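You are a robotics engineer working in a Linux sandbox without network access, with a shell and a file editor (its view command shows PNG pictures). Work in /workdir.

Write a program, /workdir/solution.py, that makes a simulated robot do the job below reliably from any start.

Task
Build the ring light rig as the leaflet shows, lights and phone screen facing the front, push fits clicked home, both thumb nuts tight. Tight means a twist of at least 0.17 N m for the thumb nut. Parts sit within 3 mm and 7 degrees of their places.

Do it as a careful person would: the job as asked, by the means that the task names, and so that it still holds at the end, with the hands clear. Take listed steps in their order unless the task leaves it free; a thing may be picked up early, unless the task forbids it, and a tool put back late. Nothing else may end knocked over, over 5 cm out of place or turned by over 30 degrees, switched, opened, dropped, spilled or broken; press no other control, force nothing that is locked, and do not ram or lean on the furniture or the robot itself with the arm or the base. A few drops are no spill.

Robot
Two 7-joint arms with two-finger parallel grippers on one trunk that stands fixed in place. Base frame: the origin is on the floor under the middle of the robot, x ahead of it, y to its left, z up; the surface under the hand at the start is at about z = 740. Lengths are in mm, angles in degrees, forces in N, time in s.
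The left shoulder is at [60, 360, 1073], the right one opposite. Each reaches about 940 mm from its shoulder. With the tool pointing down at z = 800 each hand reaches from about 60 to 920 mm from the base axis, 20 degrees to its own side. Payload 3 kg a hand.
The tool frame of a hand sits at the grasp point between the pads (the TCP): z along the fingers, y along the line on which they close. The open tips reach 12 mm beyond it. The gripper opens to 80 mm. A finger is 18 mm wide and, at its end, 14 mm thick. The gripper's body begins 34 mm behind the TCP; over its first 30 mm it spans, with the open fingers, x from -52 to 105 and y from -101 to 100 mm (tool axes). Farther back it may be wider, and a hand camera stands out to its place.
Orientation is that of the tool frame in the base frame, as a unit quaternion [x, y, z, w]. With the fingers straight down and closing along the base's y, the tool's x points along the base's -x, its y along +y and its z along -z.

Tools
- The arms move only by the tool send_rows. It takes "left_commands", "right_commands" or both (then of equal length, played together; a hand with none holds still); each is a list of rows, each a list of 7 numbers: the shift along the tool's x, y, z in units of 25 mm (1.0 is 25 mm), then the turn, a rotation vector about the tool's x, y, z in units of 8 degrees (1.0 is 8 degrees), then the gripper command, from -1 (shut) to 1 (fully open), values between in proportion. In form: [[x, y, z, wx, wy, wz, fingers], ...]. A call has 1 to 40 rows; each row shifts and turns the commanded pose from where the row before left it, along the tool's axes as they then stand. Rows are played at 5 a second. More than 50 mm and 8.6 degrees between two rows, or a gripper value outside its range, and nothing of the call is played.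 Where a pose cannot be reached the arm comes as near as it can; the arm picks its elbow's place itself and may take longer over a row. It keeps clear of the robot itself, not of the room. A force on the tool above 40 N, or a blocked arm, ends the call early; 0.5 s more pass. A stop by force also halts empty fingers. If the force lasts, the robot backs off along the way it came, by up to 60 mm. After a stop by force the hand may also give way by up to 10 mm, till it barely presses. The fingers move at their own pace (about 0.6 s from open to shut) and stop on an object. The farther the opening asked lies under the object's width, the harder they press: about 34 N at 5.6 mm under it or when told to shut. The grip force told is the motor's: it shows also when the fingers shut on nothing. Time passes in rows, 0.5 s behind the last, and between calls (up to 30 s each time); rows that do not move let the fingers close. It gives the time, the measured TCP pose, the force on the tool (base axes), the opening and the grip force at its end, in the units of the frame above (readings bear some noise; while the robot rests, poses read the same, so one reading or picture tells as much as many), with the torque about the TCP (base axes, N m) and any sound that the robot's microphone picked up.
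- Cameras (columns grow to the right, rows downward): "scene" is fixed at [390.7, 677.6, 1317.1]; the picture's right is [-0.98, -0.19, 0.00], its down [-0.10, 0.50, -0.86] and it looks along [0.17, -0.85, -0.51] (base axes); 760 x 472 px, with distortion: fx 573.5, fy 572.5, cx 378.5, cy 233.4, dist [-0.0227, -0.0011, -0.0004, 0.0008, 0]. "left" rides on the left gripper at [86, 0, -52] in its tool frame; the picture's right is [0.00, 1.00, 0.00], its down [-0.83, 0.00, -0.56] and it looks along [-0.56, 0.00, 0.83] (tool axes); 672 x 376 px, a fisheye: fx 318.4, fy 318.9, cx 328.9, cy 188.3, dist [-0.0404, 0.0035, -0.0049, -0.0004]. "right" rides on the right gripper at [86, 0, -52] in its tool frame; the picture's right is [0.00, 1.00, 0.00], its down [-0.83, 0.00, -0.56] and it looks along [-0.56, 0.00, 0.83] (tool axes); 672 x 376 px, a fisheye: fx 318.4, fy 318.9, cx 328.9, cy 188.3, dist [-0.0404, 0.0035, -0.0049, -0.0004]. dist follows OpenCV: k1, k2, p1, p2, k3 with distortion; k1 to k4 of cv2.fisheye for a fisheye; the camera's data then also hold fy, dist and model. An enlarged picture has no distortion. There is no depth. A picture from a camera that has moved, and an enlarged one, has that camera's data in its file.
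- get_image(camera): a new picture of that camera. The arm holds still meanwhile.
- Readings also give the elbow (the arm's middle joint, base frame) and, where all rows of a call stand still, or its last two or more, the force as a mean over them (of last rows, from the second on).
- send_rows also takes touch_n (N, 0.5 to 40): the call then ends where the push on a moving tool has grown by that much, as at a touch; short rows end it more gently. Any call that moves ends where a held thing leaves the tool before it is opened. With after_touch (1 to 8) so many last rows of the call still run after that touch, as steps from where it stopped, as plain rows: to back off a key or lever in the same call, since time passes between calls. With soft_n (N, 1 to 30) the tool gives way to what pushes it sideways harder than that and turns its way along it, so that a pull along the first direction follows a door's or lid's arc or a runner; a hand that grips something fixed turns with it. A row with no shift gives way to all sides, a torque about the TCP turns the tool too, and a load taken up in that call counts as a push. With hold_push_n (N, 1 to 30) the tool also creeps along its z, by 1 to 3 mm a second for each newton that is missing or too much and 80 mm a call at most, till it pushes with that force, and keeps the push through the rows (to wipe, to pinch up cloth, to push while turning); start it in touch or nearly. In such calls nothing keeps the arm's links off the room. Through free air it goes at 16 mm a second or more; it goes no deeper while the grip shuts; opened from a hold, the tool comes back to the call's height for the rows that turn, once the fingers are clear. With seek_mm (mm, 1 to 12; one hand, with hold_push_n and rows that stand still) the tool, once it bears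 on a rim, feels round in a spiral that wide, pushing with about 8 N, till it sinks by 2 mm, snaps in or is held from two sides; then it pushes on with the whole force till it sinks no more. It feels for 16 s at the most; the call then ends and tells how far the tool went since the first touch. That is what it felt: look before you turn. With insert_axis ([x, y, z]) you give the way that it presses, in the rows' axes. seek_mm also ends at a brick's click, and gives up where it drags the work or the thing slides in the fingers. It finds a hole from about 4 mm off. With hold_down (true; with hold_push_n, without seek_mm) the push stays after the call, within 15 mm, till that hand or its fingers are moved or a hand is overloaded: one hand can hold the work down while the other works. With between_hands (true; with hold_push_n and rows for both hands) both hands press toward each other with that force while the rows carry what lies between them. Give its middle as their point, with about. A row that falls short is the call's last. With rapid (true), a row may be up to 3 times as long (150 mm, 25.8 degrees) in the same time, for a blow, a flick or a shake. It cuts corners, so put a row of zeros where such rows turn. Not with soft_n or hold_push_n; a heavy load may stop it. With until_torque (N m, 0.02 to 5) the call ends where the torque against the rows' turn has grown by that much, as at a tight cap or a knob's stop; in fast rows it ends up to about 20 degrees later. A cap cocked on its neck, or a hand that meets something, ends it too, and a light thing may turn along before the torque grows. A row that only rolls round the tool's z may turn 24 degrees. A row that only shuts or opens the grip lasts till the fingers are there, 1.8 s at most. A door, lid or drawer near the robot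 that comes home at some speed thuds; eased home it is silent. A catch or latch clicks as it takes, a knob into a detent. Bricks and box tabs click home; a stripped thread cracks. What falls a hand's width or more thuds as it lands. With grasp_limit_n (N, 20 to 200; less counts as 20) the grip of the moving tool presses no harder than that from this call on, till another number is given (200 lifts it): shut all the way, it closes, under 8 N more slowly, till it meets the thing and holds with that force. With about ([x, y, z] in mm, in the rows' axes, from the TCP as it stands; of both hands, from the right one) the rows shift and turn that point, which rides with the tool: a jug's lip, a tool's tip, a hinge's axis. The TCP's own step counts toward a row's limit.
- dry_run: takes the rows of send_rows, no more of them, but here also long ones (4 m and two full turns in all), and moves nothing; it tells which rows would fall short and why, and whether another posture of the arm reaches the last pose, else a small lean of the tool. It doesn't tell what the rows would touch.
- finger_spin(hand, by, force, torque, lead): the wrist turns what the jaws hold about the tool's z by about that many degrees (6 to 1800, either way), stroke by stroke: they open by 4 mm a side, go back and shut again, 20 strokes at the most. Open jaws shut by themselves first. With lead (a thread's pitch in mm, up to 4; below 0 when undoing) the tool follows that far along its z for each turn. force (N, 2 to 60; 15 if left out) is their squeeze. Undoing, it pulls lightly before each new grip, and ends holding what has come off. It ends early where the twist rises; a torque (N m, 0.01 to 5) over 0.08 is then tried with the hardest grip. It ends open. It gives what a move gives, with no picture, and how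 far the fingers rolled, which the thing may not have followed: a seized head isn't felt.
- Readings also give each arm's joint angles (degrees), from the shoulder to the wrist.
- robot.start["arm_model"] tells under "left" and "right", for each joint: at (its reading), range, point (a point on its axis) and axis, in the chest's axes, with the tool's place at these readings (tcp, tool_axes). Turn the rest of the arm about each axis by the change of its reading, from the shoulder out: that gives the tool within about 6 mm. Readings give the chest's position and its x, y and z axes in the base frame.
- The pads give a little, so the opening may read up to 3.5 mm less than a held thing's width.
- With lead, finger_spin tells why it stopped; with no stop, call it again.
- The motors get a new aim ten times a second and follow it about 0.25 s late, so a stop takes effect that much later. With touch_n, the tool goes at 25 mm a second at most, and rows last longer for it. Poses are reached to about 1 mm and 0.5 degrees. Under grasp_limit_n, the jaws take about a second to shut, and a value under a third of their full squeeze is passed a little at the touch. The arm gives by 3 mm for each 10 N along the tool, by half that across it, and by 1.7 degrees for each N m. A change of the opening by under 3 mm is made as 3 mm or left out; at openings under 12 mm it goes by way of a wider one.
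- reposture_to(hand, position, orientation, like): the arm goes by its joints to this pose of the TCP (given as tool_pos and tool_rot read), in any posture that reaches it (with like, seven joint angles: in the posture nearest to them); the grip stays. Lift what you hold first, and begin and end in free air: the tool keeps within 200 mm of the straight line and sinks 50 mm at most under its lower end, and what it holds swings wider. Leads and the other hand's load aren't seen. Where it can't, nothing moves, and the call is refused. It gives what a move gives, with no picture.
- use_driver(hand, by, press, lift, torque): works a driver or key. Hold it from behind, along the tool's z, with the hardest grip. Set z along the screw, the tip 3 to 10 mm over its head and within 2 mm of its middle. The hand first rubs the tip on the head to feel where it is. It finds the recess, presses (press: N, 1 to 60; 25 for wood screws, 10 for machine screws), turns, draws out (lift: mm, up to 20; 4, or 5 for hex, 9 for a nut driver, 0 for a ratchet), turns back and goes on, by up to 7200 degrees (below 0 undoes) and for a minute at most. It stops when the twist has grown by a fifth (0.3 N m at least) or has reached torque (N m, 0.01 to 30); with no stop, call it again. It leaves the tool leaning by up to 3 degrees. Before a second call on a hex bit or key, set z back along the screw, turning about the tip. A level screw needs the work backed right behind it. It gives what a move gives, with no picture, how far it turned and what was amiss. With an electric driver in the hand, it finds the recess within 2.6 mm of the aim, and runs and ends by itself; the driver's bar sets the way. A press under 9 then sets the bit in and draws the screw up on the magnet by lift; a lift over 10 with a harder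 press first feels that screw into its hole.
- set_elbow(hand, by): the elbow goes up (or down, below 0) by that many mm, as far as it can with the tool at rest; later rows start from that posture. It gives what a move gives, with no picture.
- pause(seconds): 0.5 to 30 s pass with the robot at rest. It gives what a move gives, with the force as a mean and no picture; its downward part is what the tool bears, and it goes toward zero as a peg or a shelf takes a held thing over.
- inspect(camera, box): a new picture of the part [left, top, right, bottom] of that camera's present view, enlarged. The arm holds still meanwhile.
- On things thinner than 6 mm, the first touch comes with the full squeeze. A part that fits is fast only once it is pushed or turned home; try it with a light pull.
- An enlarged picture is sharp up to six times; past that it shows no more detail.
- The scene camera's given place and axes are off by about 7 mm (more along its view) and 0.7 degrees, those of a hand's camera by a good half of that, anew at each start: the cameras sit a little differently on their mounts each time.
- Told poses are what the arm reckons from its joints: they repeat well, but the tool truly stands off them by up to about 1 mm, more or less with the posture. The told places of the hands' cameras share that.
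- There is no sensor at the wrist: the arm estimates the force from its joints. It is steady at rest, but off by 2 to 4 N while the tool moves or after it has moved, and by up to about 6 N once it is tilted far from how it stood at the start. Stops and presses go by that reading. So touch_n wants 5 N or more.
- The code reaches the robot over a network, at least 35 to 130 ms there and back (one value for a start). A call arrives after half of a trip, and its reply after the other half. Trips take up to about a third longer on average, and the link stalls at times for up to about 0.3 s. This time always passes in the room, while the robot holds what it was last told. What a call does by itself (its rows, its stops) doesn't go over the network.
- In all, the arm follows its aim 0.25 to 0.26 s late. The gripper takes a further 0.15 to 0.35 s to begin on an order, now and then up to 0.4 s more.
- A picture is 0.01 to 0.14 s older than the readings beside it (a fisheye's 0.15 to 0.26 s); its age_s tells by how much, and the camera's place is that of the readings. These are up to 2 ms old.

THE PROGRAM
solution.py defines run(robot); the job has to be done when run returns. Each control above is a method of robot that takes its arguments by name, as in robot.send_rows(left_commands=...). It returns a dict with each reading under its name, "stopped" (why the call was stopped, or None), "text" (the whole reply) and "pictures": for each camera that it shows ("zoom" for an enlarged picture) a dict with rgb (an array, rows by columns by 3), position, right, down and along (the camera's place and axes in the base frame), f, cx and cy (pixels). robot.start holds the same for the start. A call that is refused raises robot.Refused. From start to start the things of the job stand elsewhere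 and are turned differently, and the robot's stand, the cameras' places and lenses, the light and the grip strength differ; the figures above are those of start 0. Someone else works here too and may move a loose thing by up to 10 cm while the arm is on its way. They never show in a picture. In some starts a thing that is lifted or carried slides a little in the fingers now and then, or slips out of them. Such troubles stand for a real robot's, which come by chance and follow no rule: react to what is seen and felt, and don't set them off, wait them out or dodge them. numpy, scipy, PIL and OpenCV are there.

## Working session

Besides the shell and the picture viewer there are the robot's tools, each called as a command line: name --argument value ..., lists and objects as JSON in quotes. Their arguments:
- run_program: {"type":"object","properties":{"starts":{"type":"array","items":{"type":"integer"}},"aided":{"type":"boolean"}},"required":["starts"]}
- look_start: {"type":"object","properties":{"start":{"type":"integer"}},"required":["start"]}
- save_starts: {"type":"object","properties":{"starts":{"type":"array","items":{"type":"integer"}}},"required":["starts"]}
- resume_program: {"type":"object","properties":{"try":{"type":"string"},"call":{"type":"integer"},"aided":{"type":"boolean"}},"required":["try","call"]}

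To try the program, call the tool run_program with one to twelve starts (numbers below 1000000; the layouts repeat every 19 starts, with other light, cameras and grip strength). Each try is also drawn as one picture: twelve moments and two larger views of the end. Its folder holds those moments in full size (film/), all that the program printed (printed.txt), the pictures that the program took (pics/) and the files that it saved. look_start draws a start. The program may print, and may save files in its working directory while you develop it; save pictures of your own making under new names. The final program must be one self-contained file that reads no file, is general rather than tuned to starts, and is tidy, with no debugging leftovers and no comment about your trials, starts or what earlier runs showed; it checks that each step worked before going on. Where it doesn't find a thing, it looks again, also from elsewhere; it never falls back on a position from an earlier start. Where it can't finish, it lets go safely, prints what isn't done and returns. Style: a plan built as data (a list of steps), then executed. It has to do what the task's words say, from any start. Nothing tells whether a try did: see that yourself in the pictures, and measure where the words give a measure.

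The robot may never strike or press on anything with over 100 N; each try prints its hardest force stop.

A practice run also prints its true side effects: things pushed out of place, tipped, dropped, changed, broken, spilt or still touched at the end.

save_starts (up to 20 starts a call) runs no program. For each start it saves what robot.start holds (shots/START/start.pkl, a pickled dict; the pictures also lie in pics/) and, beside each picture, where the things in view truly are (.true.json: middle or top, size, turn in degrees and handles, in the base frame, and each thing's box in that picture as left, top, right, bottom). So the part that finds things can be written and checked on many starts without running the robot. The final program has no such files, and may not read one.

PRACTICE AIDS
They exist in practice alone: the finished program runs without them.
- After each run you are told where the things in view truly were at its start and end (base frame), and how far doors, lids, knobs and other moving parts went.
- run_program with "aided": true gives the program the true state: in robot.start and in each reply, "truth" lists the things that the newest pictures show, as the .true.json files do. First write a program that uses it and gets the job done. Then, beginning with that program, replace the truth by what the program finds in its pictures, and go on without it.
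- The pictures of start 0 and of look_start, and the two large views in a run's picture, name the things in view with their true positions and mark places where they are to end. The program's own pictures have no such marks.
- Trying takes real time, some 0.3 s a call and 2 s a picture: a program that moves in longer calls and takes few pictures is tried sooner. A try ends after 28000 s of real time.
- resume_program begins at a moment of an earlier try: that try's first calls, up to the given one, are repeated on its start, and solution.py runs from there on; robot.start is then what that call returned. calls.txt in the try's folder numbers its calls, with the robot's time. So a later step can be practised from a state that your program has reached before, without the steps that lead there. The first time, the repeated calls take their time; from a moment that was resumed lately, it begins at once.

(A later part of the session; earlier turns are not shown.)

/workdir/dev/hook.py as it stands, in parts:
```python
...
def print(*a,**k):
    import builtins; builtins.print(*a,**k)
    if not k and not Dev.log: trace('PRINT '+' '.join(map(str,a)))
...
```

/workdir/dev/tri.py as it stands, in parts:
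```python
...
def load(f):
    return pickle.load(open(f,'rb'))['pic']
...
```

```bash
cd /workdir; ls runs/035_start120 | head; head -c 900 runs/035_start120/calls.txt; echo; cat runs/035_start120/printed.txt | cut -c1-200; cat > /tmp/judge.py <<'E'
import numpy as np
# base, bar, holder, fill, phone, column, nutA, nutB, mic, foam, ring, cradle : x y z yaw
R={116:"660 -235 761 -120;647 -228 865 -119;717 -153 878 -119;618 -331 888 -119;622 -215 959 -118;668 -240 822 -30;634 -301 876 0;702 -179 876 0;729 -131 904 0;728 -131 936 0;668 -240 955 -119;623 -215 889 62",
120:"538 -154 761 -147;530 -142 865 -146;626 -108 878 -146;456 -220 888 -146;513 -118 959 -146;543 -163 822 -57;485 -201 876 0;601 -123 876 0;646 -94 904 0;646 -93 936 0;543 -162 955 -147;514 -119 889 34",
123:"740 -126 761 -120;728 -119 865 -120;799 -46 878 -120;696 -221 888 -120;703 -105 959 -122;749 -131 822 -120;713 -191 876 0;784 -71 876 0;811 -24 904 0;811 -24 936 0;748 -131 955 -120;703 -104 889 58",
124:"706 -184 761 -120;694 -177 865 -121;765 -104 878 -120;661 -279 888 -121;669 -162 959 -121;714 -189 822 -30;678 -250 876 0;750 -129 876 0;778 -83 904 0;777 -83 936 0;714 -189 955 -120;669 -163 889 59",
127:"669 -226 761 -120;657 -219 865 -120;727 -145 878 -119;625 -321 888 -120;632 -204 959 -122;678 -231 822 -30;643 -292 876 0;712 -170 876 0;739 -123 904 0;739 -123 936 0;678 -231 955 -120;632 -205 889 58",
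128:"631 -299 761 -105;617 -296 865 -106;667 -207 878 -106;612 -403 888 -106;589 -288 959 -106;640 -302 822 -106;621 -369 876 0;659 -235 876 0;674 -183 904 0;673 -183 936 0;640 -302 955 -106;590 -288 889 74",
129:"738 -18 761 -104;724 -15 865 -104;772 75 878 -104;723 -122 888 -104;696 -8 959 -103;748 -21 822 -104;731 -89 876 0;764 47 876 0;777 100 904 0;777 100 936 0;748 -21 955 -105;697 -9 889 77",
130:"749 -139 761 -90;735 -139 865 -90;759 -40 878 -89;759 -244 888 -90;706 -139 959 -89;759 -139 822 -90;759 -209 876 0;759 -69 876 0;758 -15 904 0;758 -15 936 0;759 -139 955 -90;707 -140 889 91",
132:"604 -155 761 -120;591 -148 865 -120;661 -73 878 -119;560 -250 888 -120;565 -134 959 -119;612 -160 822 -120;577 -220 876 0;646 -99 876 0;673 -51 904 0;673 -51 936 0;612 -160 955 -120;566 -134 889 61",
114:"689 -150 761 -104;675 -146 865 -105;725 -57 878 -105;671 -253 888 -105;647 -139 959 -105;699 -152 822 -105;680 -220 876 0;717 -85 876 0;731 -33 904 0;731 -33 936 0;698 -152 955 -105;648 -139 889 75",
117:"719 -229 761 -105;706 -226 865 -105;754 -136 878 -104;703 -333 888 -105;678 -218 959 -103;729 -232 822 -15;711 -300 876 0;747 -164 876 0;760 -112 904 0;760 -112 936 0;729 -232 955 -105;679 -219 889 77",
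119:"682 -102 761 -122;670 -94 865 -122;743 -23 878 -122;634 -195 888 -122;645 -79 959 -122;691 -107 822 -122;653 -166 876 0;727 -48 876 0;756 -2 904 0;756 -2 936 0;691 -107 955 -122;646 -79 889 58"}
names="base bar holder fill phone column nutA nutB mic foam ring cradle".split()
nom=np.array([(0,0),(0,-14),(-100.5,10),(103.75,10),(0,-42),(0,10),(70,10),(-70,10),(-126,10),(-126,10),(0,10),(0,-42)])
for s,t in R.items():
    a=np.array([[float(x) for x in p.split()] for p in t.split(';')]); y=np.radians(a[0,3]); c,n=np.cos(y),np.sin(y)
    loc=(a[:,:2]-a[0,:2])@np.array([[c,-n],[n,c]]); e=np.linalg.norm(loc-nom,axis=1)
    dy=[(a[k,3]-a[0,3]+p/2)%p-p/2 for k,p in((1,360),(2,360),(3,360),(4,360),(5,90),(10,360),(11,180))]
    print(s,'worst',names[e.argmax()],round(e.max(),1),'yaw',max(np.abs(dy)),(loc-nom)[[2,3,8]].round(1).tolist())
E
python3 /tmp/judge.py
```

```text
calls.txt
film
film.png
pics
printed.txt
solution.py
1 3.4 s reposture_to
2 6.3 s reposture_to
3 7.4 s pause
4 7.4 s get_image
5 10.4 s reposture_to
6 13.3 s reposture_to
7 14.3 s pause
8 14.4 s get_image
9 17.4 s reposture_to
10 20.5 s reposture_to
11 21.5 s pause
12 21.6 s get_image
13 24.5 s reposture_to
14 25.5 s pause
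15 25.6 s get_image
16 29.5 s reposture_to
17 30.5 s pause
18 30.5 s get_image
19 58.2 s reposture_to
20 59.3 s pause
21 59.3 s get_image
22 62.1 s reposture_to
23 64.7 s reposture_to
24 65.8 s pause
25 65.8 s get_image
26 68.3 s reposture_to
27 69.3 s pause
28 69.3 s get_image
29 72.3 s reposture_to
30 75.1 s reposture_to
31 76.1 s pause
32 76.2 s get_image
33 108.9 s reposture_to
34 111.7 s reposture_to
35 114.7 s reposture_to
36 117.7 s reposture_to
37 119.0 s send_rows
38 120.1 s pause
39 120.1 s inspect
40 123.7 s send_rows
41 124.8 s send_rows
42 126.5 s send_rows
43 129.6 s reposture_to
44 132.7 s reposture_to
45 
cross bar: the cross bar cannot be made out in the fingers
ring light: the column cannot be made out
The rig is built.
116 worst foam 3.7 yaw 2.0 [[1.0, -1.6], [0.4, 1.6], [1.4, -2.2]]
120 worst foam 3.2 yaw 1.0 [[1.6, -0.7], [1.0, 0.7], [2.7, -1.5]]
123 worst mic 2.2 yaw 2.0 [[1.7, 1.1], [0.5, -0.6], [2.2, 0.5]]
124 worst foam 3.2 yaw 1.0 [[1.7, 1.1], [1.0, -1.5], [2.5, 1.9]]
127 worst mic 2.0 yaw 2.0 [[1.4, -0.3], [0.5, -0.6], [1.8, -0.9]]
128 worst mic 3.2 yaw 1.0 [[2.3, 1.0], [1.6, -1.4], [2.8, 1.5]]
129 worst mic 2.2 yaw 1.0 [[2.0, 0.5], [0.8, 0.6], [2.1, -0.7]]
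130 worst mic 2.2 yaw 1.0 [[1.5, 0.0], [1.2, -0.0], [2.0, -1.0]]
132 worst mic 2.7 yaw 1.0 [[1.0, -1.6], [0.5, -0.6], [1.4, -2.2]]
114 worst mic 3.4 yaw 1.0 [[1.6, 2.4], [0.5, -2.5], [2.3, 2.4]]
117 worst mic 2.5 yaw 2.0 [[1.6, -0.3], [0.8, 1.5], [2.4, -0.7]]
119 worst mic 2.0 yaw 0.0 [[1.2, -0.1], [0.6, -1.4], [2.0, -0.2]]
```

View /workdir/runs/035_start120/film.png

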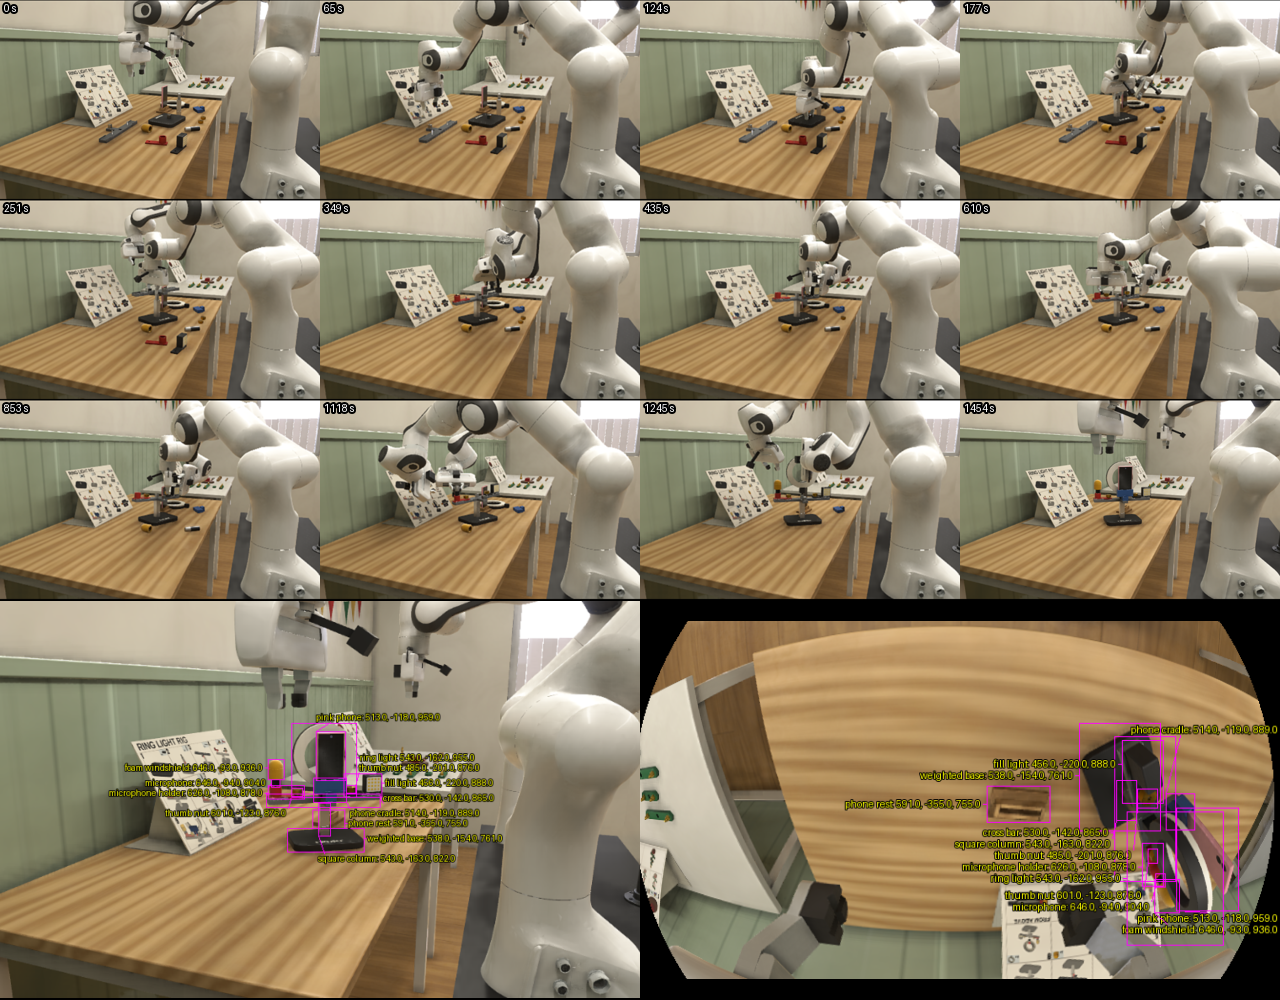

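```bash
cd /workdir && cat >> /tmp/judge.py <<'E'
print('each part against its host')
H=dict(column=('base',(0,10)),bar=('column',(0,-24)),holder=('bar',(-100.5,24)),fill=('bar',(103.75,24)),nutA=('bar',(70,24)),nutB=('bar',(-70,24)),mic=('holder',(-25.5,0)),foam=('mic',(0,0)),ring=('column',(0,0)),cradle=('bar',(0,-28)),phone=('cradle',(0,0)))
allo={k:[] for k in H}
for s,t in R.items():
    a=dict(zip(names,np.array([[float(x) for x in p.split()] for p in t.split(';')])))
    d=a['nutA'][:2]-a['nutB'][:2]; ybar=np.arctan2(d[1],d[0])
    for k,(h,n) in H.items():
        y=ybar if h!='base' else np.radians(a['base'][3]); c,s_=np.cos(y),np.sin(y)
        allo[k].append((a[k][:2]-a[h][:2])@np.array([[c,-s_],[s_,c]])-n)
for k,v in allo.items(): v=np.array(v); print(k,'mean',v.mean(0).round(1),'max',np.linalg.norm(v,axis=1).max().round(1))
E
python3 /tmp/judge.py | tail -12; ls runs/035_start120/pics | wc -l; ls runs/035_start120/pics | grep png | tail -130 | tr '\n' ' ' | cut -c1-1500; ls runs/035_start120/film; awk '$2>1060 && $2<1260' runs/035_start120/calls.txt | awk '{printf "%s:%s:%s ",$1,int($2),substr($4,1,4)}'
```

```text
each part against its host
column mean [ 0.1 -0. ] max 0.8
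bar mean [ 0.  -0.2] max 1.2
holder mean [1.4 0.3] max 2.3
fill mean [ 0.7 -0.1] max 1.8
nutA mean [ 0.  -0.1] max 1.0
nutB mean [ 0.2 -0.1] max 0.8
mic mean [ 0.6 -0.4] max 1.2
foam mean [ 0.1 -0.3] max 1.0
ring mean [ 0.  -0.2] max 1.0
cradle mean [ 0.3 -0.2] max 1.2
phone mean [-0.1 -0.8] max 1.4
398
245_zoom.png 246_left.png 247_right.png 253_zoom.png 263_zoom.png 264_zoom.png 265_left.png 266_right.png 271_zoom.png 272_zoom.png 273_left.png 274_right.png 285_zoom.png 286_zoom.png 287_left.png 288_right.png 312_zoom.png 313_zoom.png 314_left.png 315_right.png 320_zoom.png 328_zoom.png 329_zoom.png 330_left.png 331_right.png 336_zoom.png 337_zoom.png 338_left.png 339_right.png 349_zoom.png 350_zoom.png 351_left.png 352_right.png 424_zoom.png 425_zoom.png 426_left.png 427_right.png 433_zoom.png 434_zoom.png 435_left.png 436_right.png 497_zoom.png 498_zoom.png 499_left.png 500_right.png 507_zoom.png 516_zoom.png 517_zoom.png 518_left.png 519_right.png 524_zoom.png 525_zoom.png 526_left.png 527_right.png 537_zoom.png 538_zoom.png 539_left.png 540_right.png 545_zoom.png 554_zoom.png 555_zoom.png 556_left.png 557_right.png 560_zoom.png 561_zoom.png 562_left.png 563_right.png 572_zoom.png 573_zoom.png 574_left.png 575_right.png 587_zoom.png 588_zoom.png 589_left.png 590_right.png 594_zoom.png 605_zoom.png 606_zoom.png 607_left.png 608_right.png 612_zoom.png 613_zoom.png 614_left.png 615_right.png 619_zoom.png 620_zoom.png 621_left.png 622_right.png 625_zoom.png 626_zoom.png 627_left.png 628_right.png 636_zoom.png 637_zoom.png 638_left.png 639_right.png 646_zoom.png 658_zoom.png 659_zoom.png 660_left.png 661_right.png 664_zoom.png 665_zoom.png 666_left.png 667_right.png 674_zoom.png 675_zoom.png 676_left.png 677_right.png 683_zoom.png 684_zoom.png 685_left.png 686_right.png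 698_
00_0s.png
01_65s.png
02_124s.png
03_177s.png
04_251s.png
05_349s.png
06_435s.png
07_610s.png
08_853s.png
09_1118s.png
10_1245s.png
11_1454s.png
445:1062:fing 446:1062:send 447:1064:send 448:1065:paus 449:1065:insp 450:1066:insp 451:1066:get_ 452:1066:get_ 453:1071:repo 454:1073:repo 455:1076:repo 456:1078:repo 457:1078:send 458:1080:paus 459:1080:insp 460:1083:send 461:1084:send 462:1086:send 463:1087:repo 464:1091:repo 465:1095:repo 466:1097:repo 467:1098:paus 468:1098:insp 469:1098:insp 470:1098:get_ 471:1098:get_ 472:1102:send 473:1103:paus 474:1104:send 475:1105:paus 476:1105:insp 477:1105:insp 478:1105:get_ 479:1105:get_ 480:1108:send 481:1109:paus 482:1115:send 483:1118:send 484:1123:send 485:1125:send 486:1126:send 487:1127:paus 488:1127:insp 489:1127:insp 490:1127:get_ 491:1127:get_ 492:1135:repo 493:1137:repo 494:1137:send 495:1138:paus 496:1139:insp 497:1142:send 498:1143:send 499:1144:send 500:1146:send 501:1148:repo 502:1152:repo 503:1153:repo 504:1155:paus 505:1155:insp 506:1156:insp 507:1156:get_ 508:1156:get_ 509:1159:send 510:1160:paus 511:1160:insp 512:1160:insp 513:1160:get_ 514:1161:get_ 515:1164:send 516:1165:paus 517:1166:send 518:1167:send 519:1171:send 520:1172:send 521:1174:send 522:1175:paus 523:1175:insp 524:1175:insp 525:1175:get_ 526:1175:get_ 527:1180:repo 528:1181:repo 529:1183:send 530:1186:repo 531:1188:send 532:1191:send 533:1194:send 534:1196:send 535:1197:send 536:1198:paus 537:1198:insp 538:1198:insp 539:1198:get_ 540:1198:get_ 541:1203:repo 542:1205:send 543:1206:paus 544:1206:insp 545:1209:send 546:1211:send 547:1212:send 548:1215:repo 549:1218:repo 550:1222:repo 551:1225:repo 552:1227:repo 553:1231:repo 554:1232:paus 555:1232:insp 556:1232:insp 557:1232:get_ 558:1232:get_ 559:1236:repo 560:1238:repo 561:1239:paus 562:1240:insp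 563:1240:insp 564:1240:get_ 565:1240:get_ 566:1245:send 567:1246:paus 568:1246:insp 569:1246:insp 570:1246:get_ 571:1246:get_ 572:1250:send 573:1251:paus 574:1251:insp 575:1251:insp 576:1251:get_ 577:1251:get_ 578:1256:send 579:1257:paus 
```

```bash
cd /workdir && wc -l solution.py && md5sum solution.py && ls runs | tail -14 && ls runs/035_start120 && ls runs/035_start120/pics | grep -E '^(5[0-9][0-9])_' | grep png | tr '\n' ' ' && echo && cat runs/035_start120/printed.txt | head -50
```

```text
2508 solution.py
c8eccc69ad253c8ecd0b148077df849e  solution.py
033_start40
034_start44
035_start114
035_start116
035_start117
035_start119
035_start120
035_start123
035_start124
035_start127
035_start128
035_start129
035_start130
035_start132
calls.txt
film
film.png
pics
printed.txt
solution.py
500_right.png 507_zoom.png 516_zoom.png 517_zoom.png 518_left.png 519_right.png 524_zoom.png 525_zoom.png 526_left.png 527_right.png 537_zoom.png 538_zoom.png 539_left.png 540_right.png 545_zoom.png 554_zoom.png 555_zoom.png 556_left.png 557_right.png 560_zoom.png 561_zoom.png 562_left.png 563_right.png 572_zoom.png 573_zoom.png 574_left.png 575_right.png 587_zoom.png 588_zoom.png 589_left.png 590_right.png 594_zoom.png 
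cross bar: the cross bar cannot be made out in the fingers
ring light: the column cannot be made out
The rig is built.
```

```bash
cd /workdir && sed -n 495,565p runs/035_start120/calls.txt | cut -c1-170
```

```text
495 1138.9 s pause
496 1139.0 s inspect
497 1142.6 s send_rows
498 1143.7 s send_rows
499 1144.7 s send_rows
500 1146.0 s send_rows
501 1148.9 s reposture_to
502 1152.0 s reposture_to
503 1153.9 s reposture_to
504 1155.9 s pause
505 1155.9 s inspect
506 1156.0 s inspect
507 1156.0 s get_image
508 1156.1 s get_image
509 1159.7 s send_rows
510 1160.8 s pause
511 1160.8 s inspect
512 1160.9 s inspect
513 1160.9 s get_image
514 1161.0 s get_image
515 1164.4 s send_rows
516 1165.5 s pause
517 1166.8 s send_rows
518 1167.9 s send_rows
519 1171.3 s send_rows
520 1172.4 s send_rows
521 1174.0 s send_rows
522 1175.0 s pause
523 1175.0 s inspect
524 1175.1 s inspect
525 1175.1 s get_image
526 1175.2 s get_image
527 1180.6 s reposture_to
528 1181.9 s reposture_to
529 1183.2 s send_rows
530 1186.8 s reposture_to
531 1188.5 s send_rows
532 1191.8 s send_rows
533 1194.6 s send_rows
534 1196.3 s send_rows
535 1197.7 s send_rows
536 1198.7 s pause
537 1198.7 s inspect
538 1198.8 s inspect
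539 1198.8 s get_image
540 1198.9 s get_image
541 1203.2 s reposture_to
542 1205.1 s send_rows
543 1206.1 s pause
544 1206.2 s inspect
545 1209.7 s send_rows
546 1211.4 s send_rows
547 1212.7 s send_rows
548 1215.5 s reposture_to
549 1218.1 s reposture_to
550 1222.3 s reposture_to
551 1225.6 s reposture_to
552 1227.7 s reposture_to
553 1231.1 s reposture_to
554 1232.1 s pause
555 1232.2 s inspect
556 1232.2 s inspect
557 1232.3 s get_image
558 1232.3 s get_image
559 1236.9 s reposture_to
560 1238.9 s reposture_to
561 1239.9 s pause
562 1240.0 s inspect
563 1240.0 s inspect
564 1240.1 s get_image
565 1240.1 s get_image
```

```bash
cd /workdir && cmp solution.py runs/035_start120/solution.py && echo same && python3 - <<'E'
from PIL import Image, ImageDraw
import json
d='runs/035_start120/pics/'
names=['537_zoom','538_zoom','554_zoom','555_zoom','560_zoom','561_zoom','572_zoom','573_zoom','587_zoom','588_zoom','594_zoom','545_zoom']
W,H=480,340
im=Image.new('RGB',(W*4,H*3))
for i,n in enumerate(names):
    p=Image.open(d+n+'.png').convert('RGB'); s=p.size
    p.thumbnail((W,H))
    ImageDraw.Draw(p).text((4,4),n+' %dx%d'%s,fill=(255,255,0))
    im.paste(p,((i%4)*W,(i//4)*H))
im.save('/tmp/s120.png')
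E
```

```text
same
```

View /tmp/s120.png

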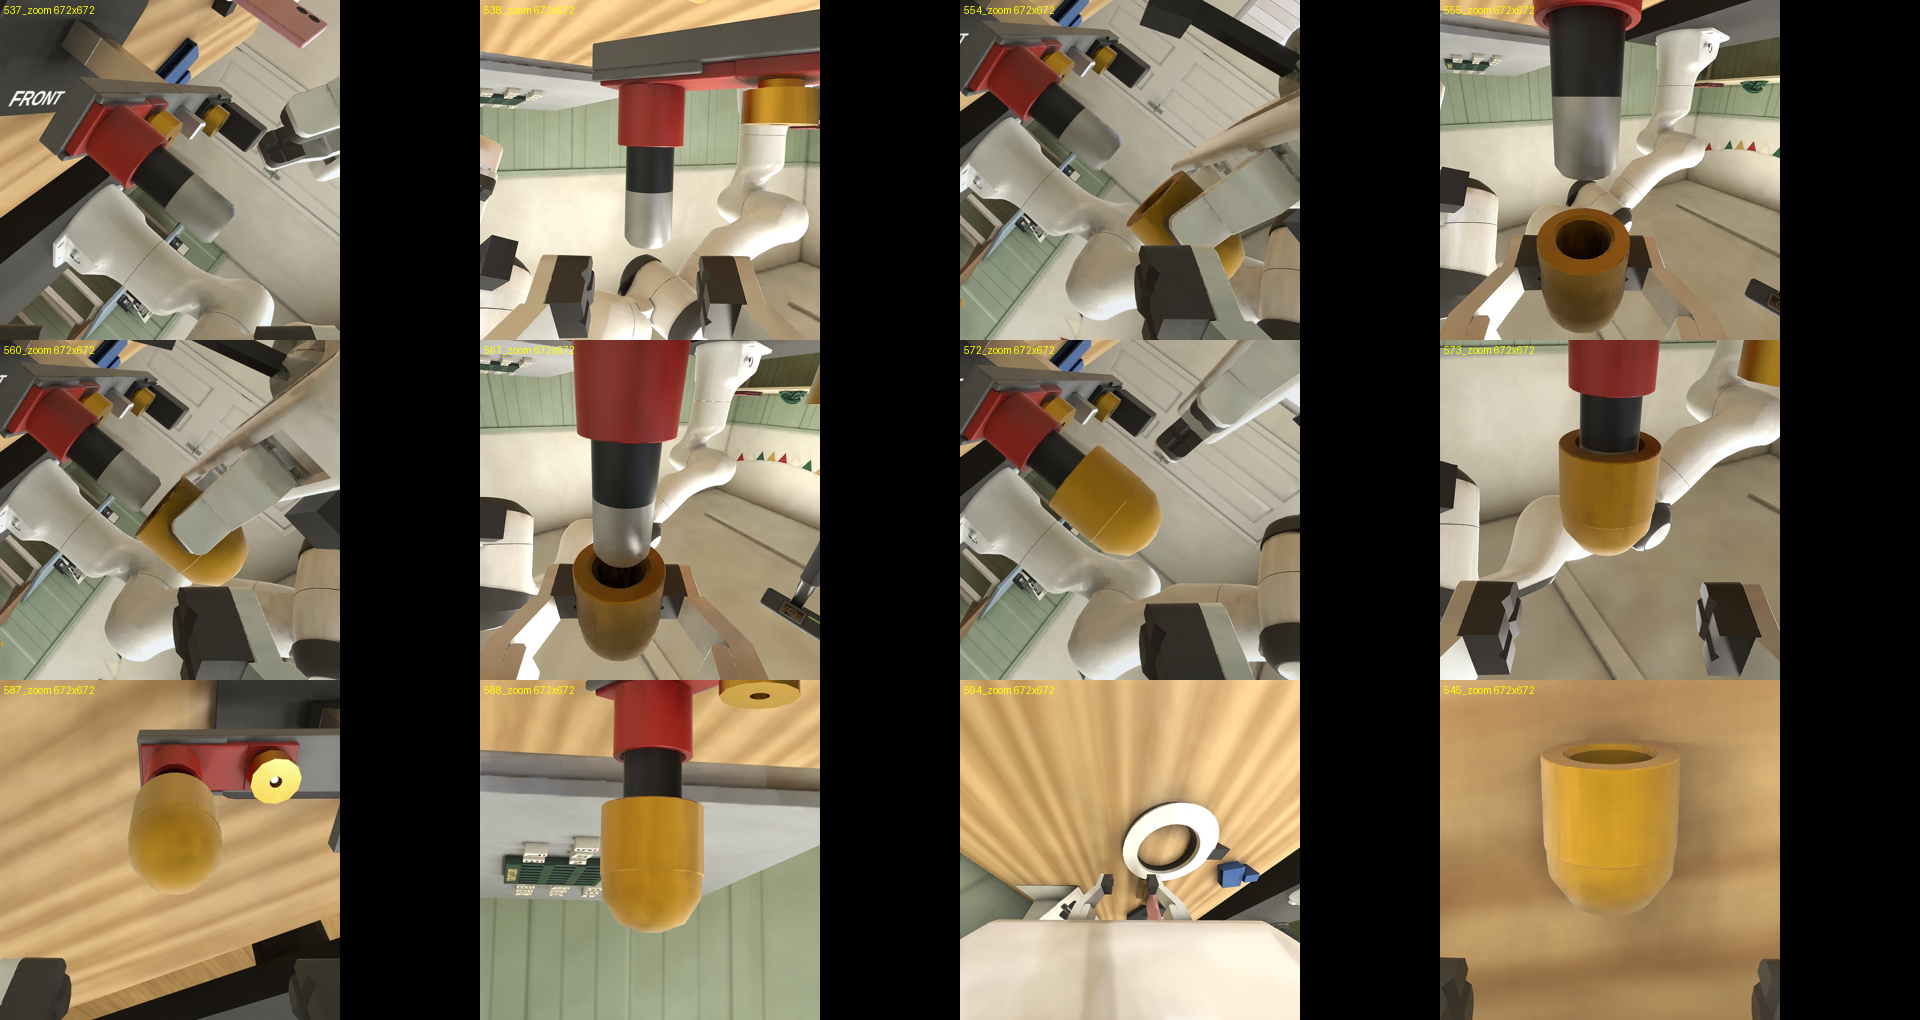

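```bash
cd /workdir && ls runs/035_start120/pics | grep -E '^(59[0-9]|6[0-9][0-9])_' | grep png | tr '\n' ' '; echo; sed -n 566,610p runs/035_start120/calls.txt | cut -c1-60 | tr '\n' ';'; echo; grep -n -i 'stop' runs/035_start120/calls.txt | head; python3 - <<'E'
from PIL import Image, ImageDraw
import os,re
d='runs/035_start120/pics/'
ns=sorted(n for n in os.listdir(d) if n.endswith('.png') and 589<=int(n[:3])<=660 and 'zoom' not in n)
print(ns)
ns=ns[:12]
W,H=640,360
im=Image.new('RGB',(W*3,H*4))
for i,n in enumerate(ns):
    p=Image.open(d+n).convert('RGB'); s=p.size
    p.thumbnail((W,H))
    ImageDraw.Draw(p).text((4,4),n,fill=(255,0,255))
    im.paste(p,((i%3)*W,(i//3)*H))
im.save('/tmp/s120.png')
E
```

```text
590_right.png 594_zoom.png 605_zoom.png 606_zoom.png 607_left.png 608_right.png 612_zoom.png 613_zoom.png 614_left.png 615_right.png 619_zoom.png 620_zoom.png 621_left.png 622_right.png 625_zoom.png 626_zoom.png 627_left.png 628_right.png 636_zoom.png 637_zoom.png 638_left.png 639_right.png 646_zoom.png 658_zoom.png 659_zoom.png 660_left.png 661_right.png 664_zoom.png 665_zoom.png 666_left.png 667_right.png 674_zoom.png 675_zoom.png 676_left.png 677_right.png 683_zoom.png 684_zoom.png 685_left.png 686_right.png 698_zoom.png 699_zoom.png 
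566 1245.1 s send_rows;567 1246.2 s pause;568 1246.2 s inspect;569 1246.3 s inspect;570 1246.3 s get_image;571 1246.4 s get_image;572 1250.6 s send_rows;573 1251.6 s pause;574 1251.7 s inspect;575 1251.7 s inspect;576 1251.8 s get_image;577 1251.8 s get_image;578 1256.0 s send_rows;579 1257.1 s pause;580 1261.4 s send_rows;581 1263.7 s send_rows;582 1264.8 s send_rows;583 1266.4 s send_rows;584 1267.4 s pause;585 1267.4 s inspect;586 1267.5 s inspect;587 1267.6 s get_image;588 1267.6 s get_image;589 1275.5 s reposture_to;590 1279.2 s reposture_to;591 1282.3 s reposture_to;592 1285.8 s reposture_to;593 1286.7 s send_rows;594 1287.8 s pause;595 1287.8 s inspect;596 1291.4 s send_rows;597 1292.6 s send_rows;598 1293.9 s send_rows;599 1305.9 s reposture_to;600 1307.7 s reposture_to;601 1309.2 s reposture_to;602 1310.4 s reposture_to;603 1313.8 s reposture_to;604 1316.6 s reposture_to;605 1317.6 s pause;606 1317.7 s inspect;607 1317.7 s inspect;608 1317.8 s get_image;609 1317.8 s get_image;610 1322.8 s send_rows;
['589_left.png', '590_right.png', '607_left.png', '608_right.png', '614_left.png', '615_right.png', '621_left.png', '622_right.png', '627_left.png', '628_right.png', '638_left.png', '639_right.png', '660_left.png']
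```

View /tmp/s120.png

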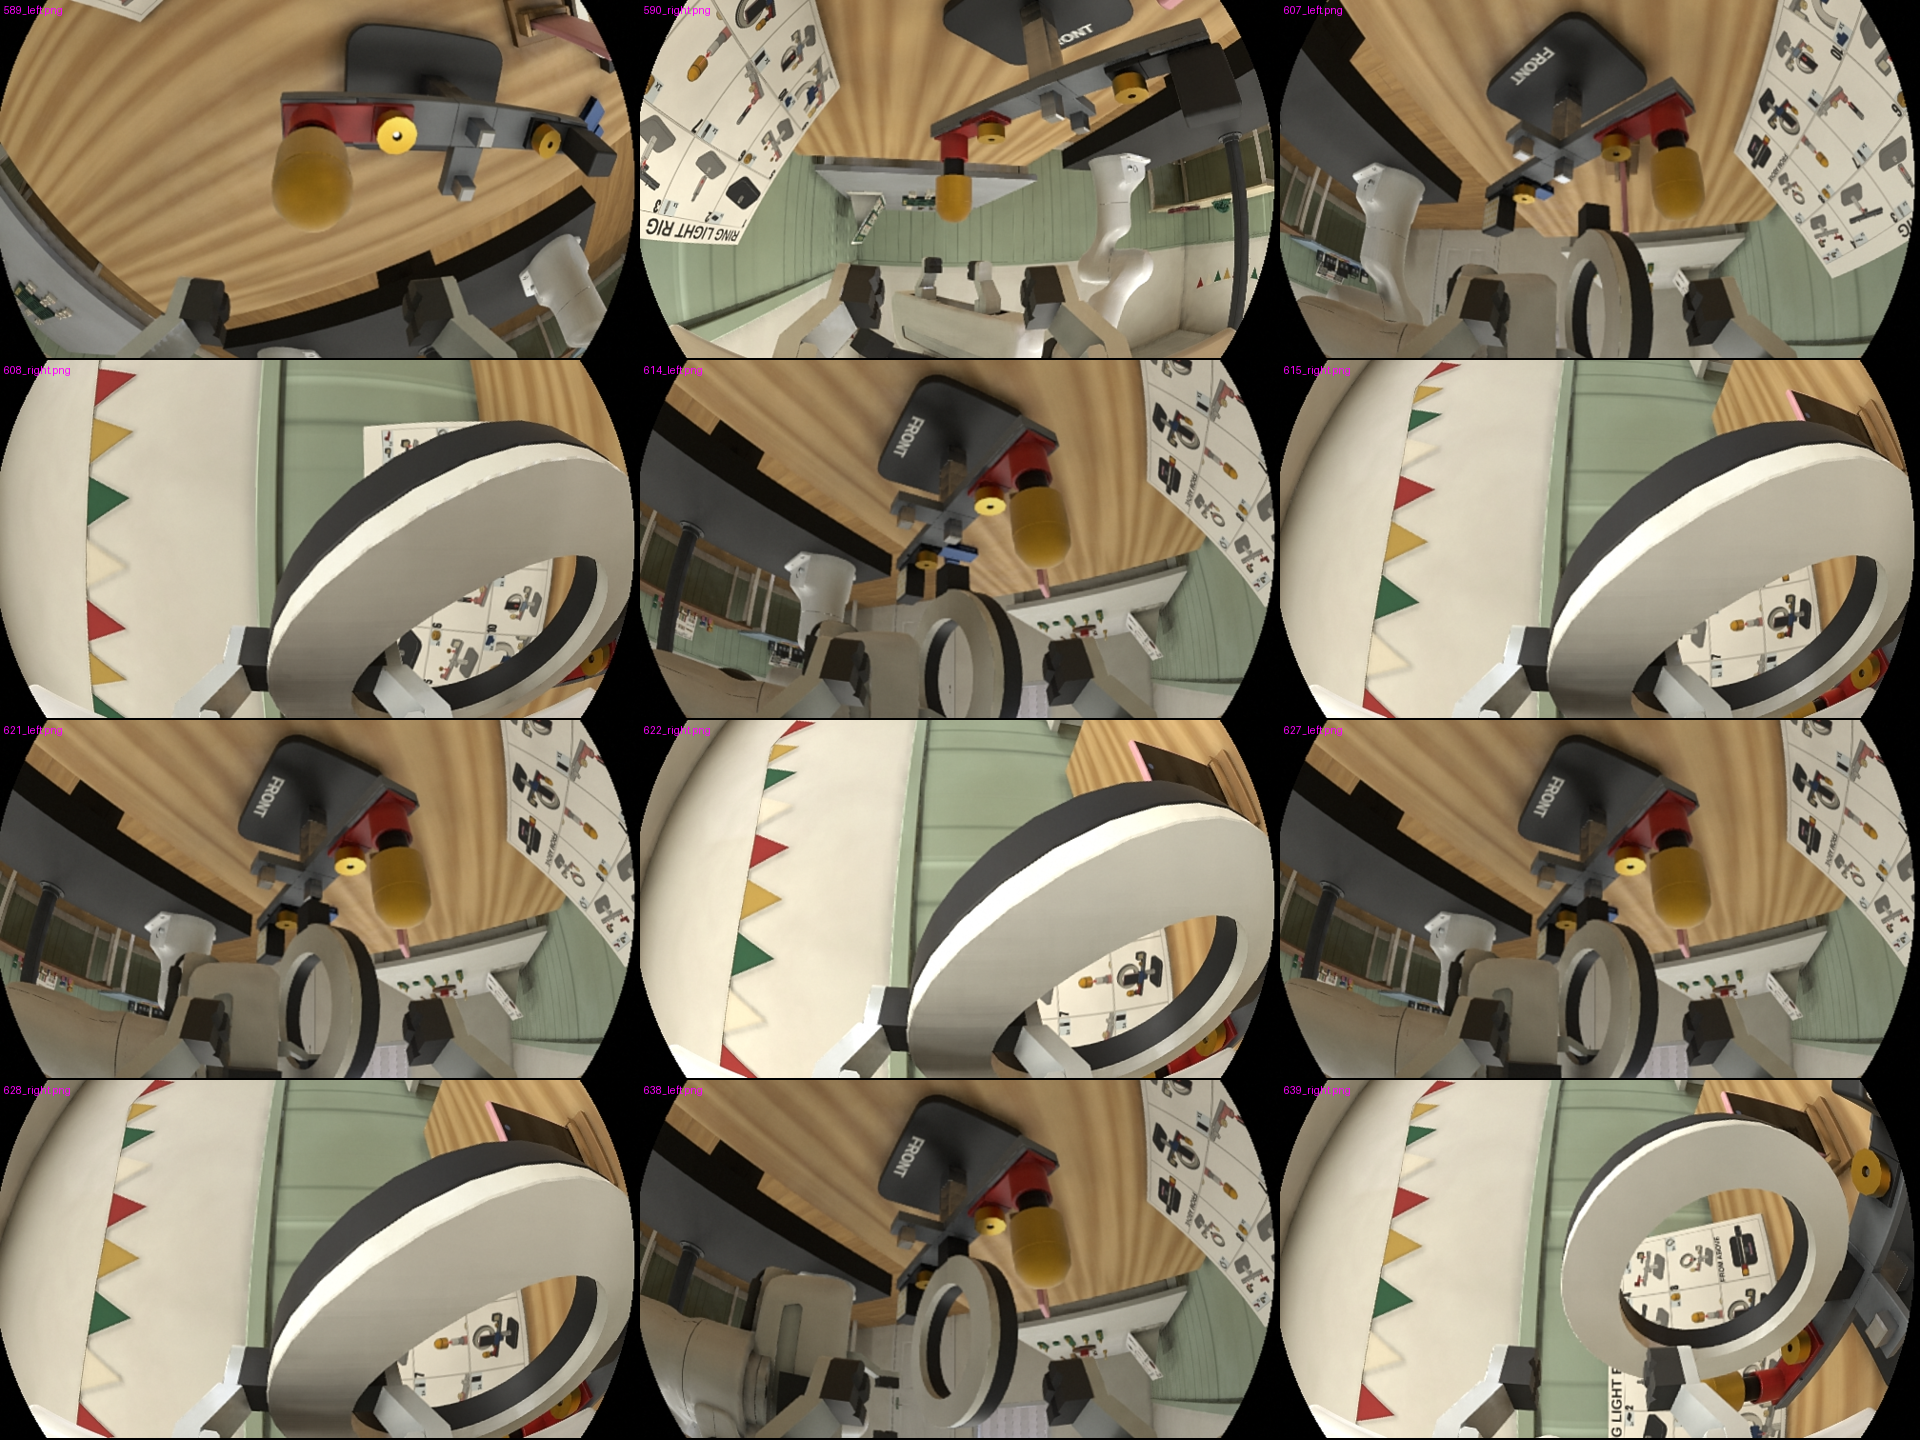

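View /workdir/runs/035_start120/film.png

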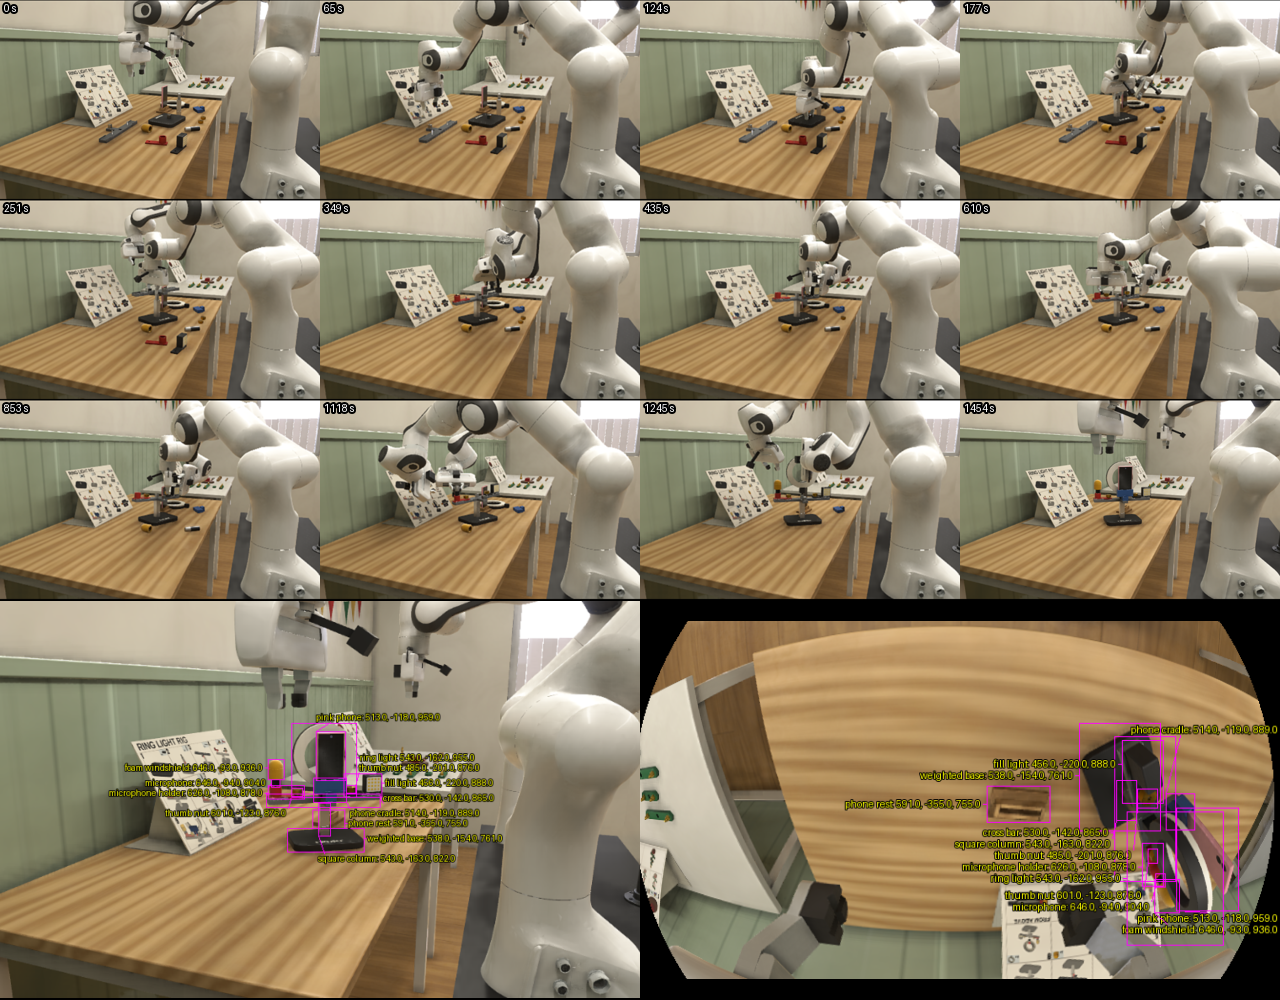

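```bash
cd /workdir && python3 - <<'E'
import json
d='runs/035_start120/pics/'
for n in ['589_left','590_right','607_left','608_right','614_left','615_right','621_left','622_right']:
    j=json.load(open(d+n+'.json'))
    print(n,{k:([round(x,2) for x in v] if isinstance(v,list) else v) for k,v in j.items() if k in('position','along','right','down','age_s','clock')})
from PIL import Image
im=Image.new('RGB',(1344*1,752*2))
for i,n in enumerate(['607_left','614_left']):
    im.paste(Image.open(d+n+'.png').convert('RGB').resize((1344,752),Image.LANCZOS),(0,752*i))
im.save('/tmp/s120.png')
E
sed -n 546,572p runs/035_start120/calls.txt; ls runs/035_start120/film
```

```text
589_left {'position': [711.0, -107.9, 1060.4], 'right': [-0.51, -0.86, 0.01], 'down': [-0.71, 0.42, 0.57], 'along': [-0.49, 0.28, -0.82], 'age_s': 0.192}
590_right {'position': [691.3, -370.5, 978.9], 'right': [-0.98, -0.17, -0.0], 'down': [-0.04, 0.2, 0.98], 'along': [-0.17, 0.96, -0.21], 'age_s': 0.182}
607_left {'position': [623.3, 107.6, 1034.0], 'right': [0.98, -0.18, 0.0], 'down': [-0.08, -0.46, 0.88], 'along': [-0.15, -0.87, -0.47], 'age_s': 0.196}
608_right {'position': [483.6, -218.6, 1086.4], 'right': [-0.0, -0.0, -1.0], 'down': [-0.08, 1.0, -0.0], 'along': [1.0, 0.08, -0.0], 'age_s': 0.186}
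614_left {'position': [684.8, 82.3, 1034.2], 'right': [0.87, -0.5, -0.0], 'down': [-0.23, -0.41, 0.88], 'along': [-0.44, -0.77, -0.47], 'age_s': 0.198}
615_right {'position': [441.1, -163.9, 1086.4], 'right': [-0.0, 0.0, -1.0], 'down': [0.39, 0.92, -0.0], 'along': [0.92, -0.39, -0.0], 'age_s': 0.188}
621_left {'position': [684.7, 82.3, 1034.1], 'right': [0.87, -0.5, -0.0], 'down': [-0.23, -0.41, 0.88], 'along': [-0.44, -0.77, -0.47], 'age_s': 0.201}
622_right {'position': [440.6, -166.1, 1061.3], 'right': [0.01, 0.0, -1.0], 'down': [0.37, 0.93, 0.01], 'along': [0.93, -0.37, 0.01], 'age_s': 0.181}
546 1211.4 s send_rows
547 1212.7 s send_rows
548 1215.5 s reposture_to
549 1218.1 s reposture_to
550 1222.3 s reposture_to
551 1225.6 s reposture_to
552 1227.7 s reposture_to
553 1231.1 s reposture_to
554 1232.1 s pause
555 1232.2 s inspect
556 1232.2 s inspect
557 1232.3 s get_image
558 1232.3 s get_image
559 1236.9 s reposture_to
560 1238.9 s reposture_to
561 1239.9 s pause
562 1240.0 s inspect
563 1240.0 s inspect
564 1240.1 s get_image
565 1240.1 s get_image
566 1245.1 s send_rows
567 1246.2 s pause
568 1246.2 s inspect
569 1246.3 s inspect
570 1246.3 s get_image
571 1246.4 s get_image
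572 1250.6 s send_rows
00_0s.png
01_65s.png
02_124s.png
03_177s.png
04_251s.png
05_349s.png
06_435s.png
07_610s.png
08_853s.png
09_1118s.png
10_1245s.png
11_1454s.png
```

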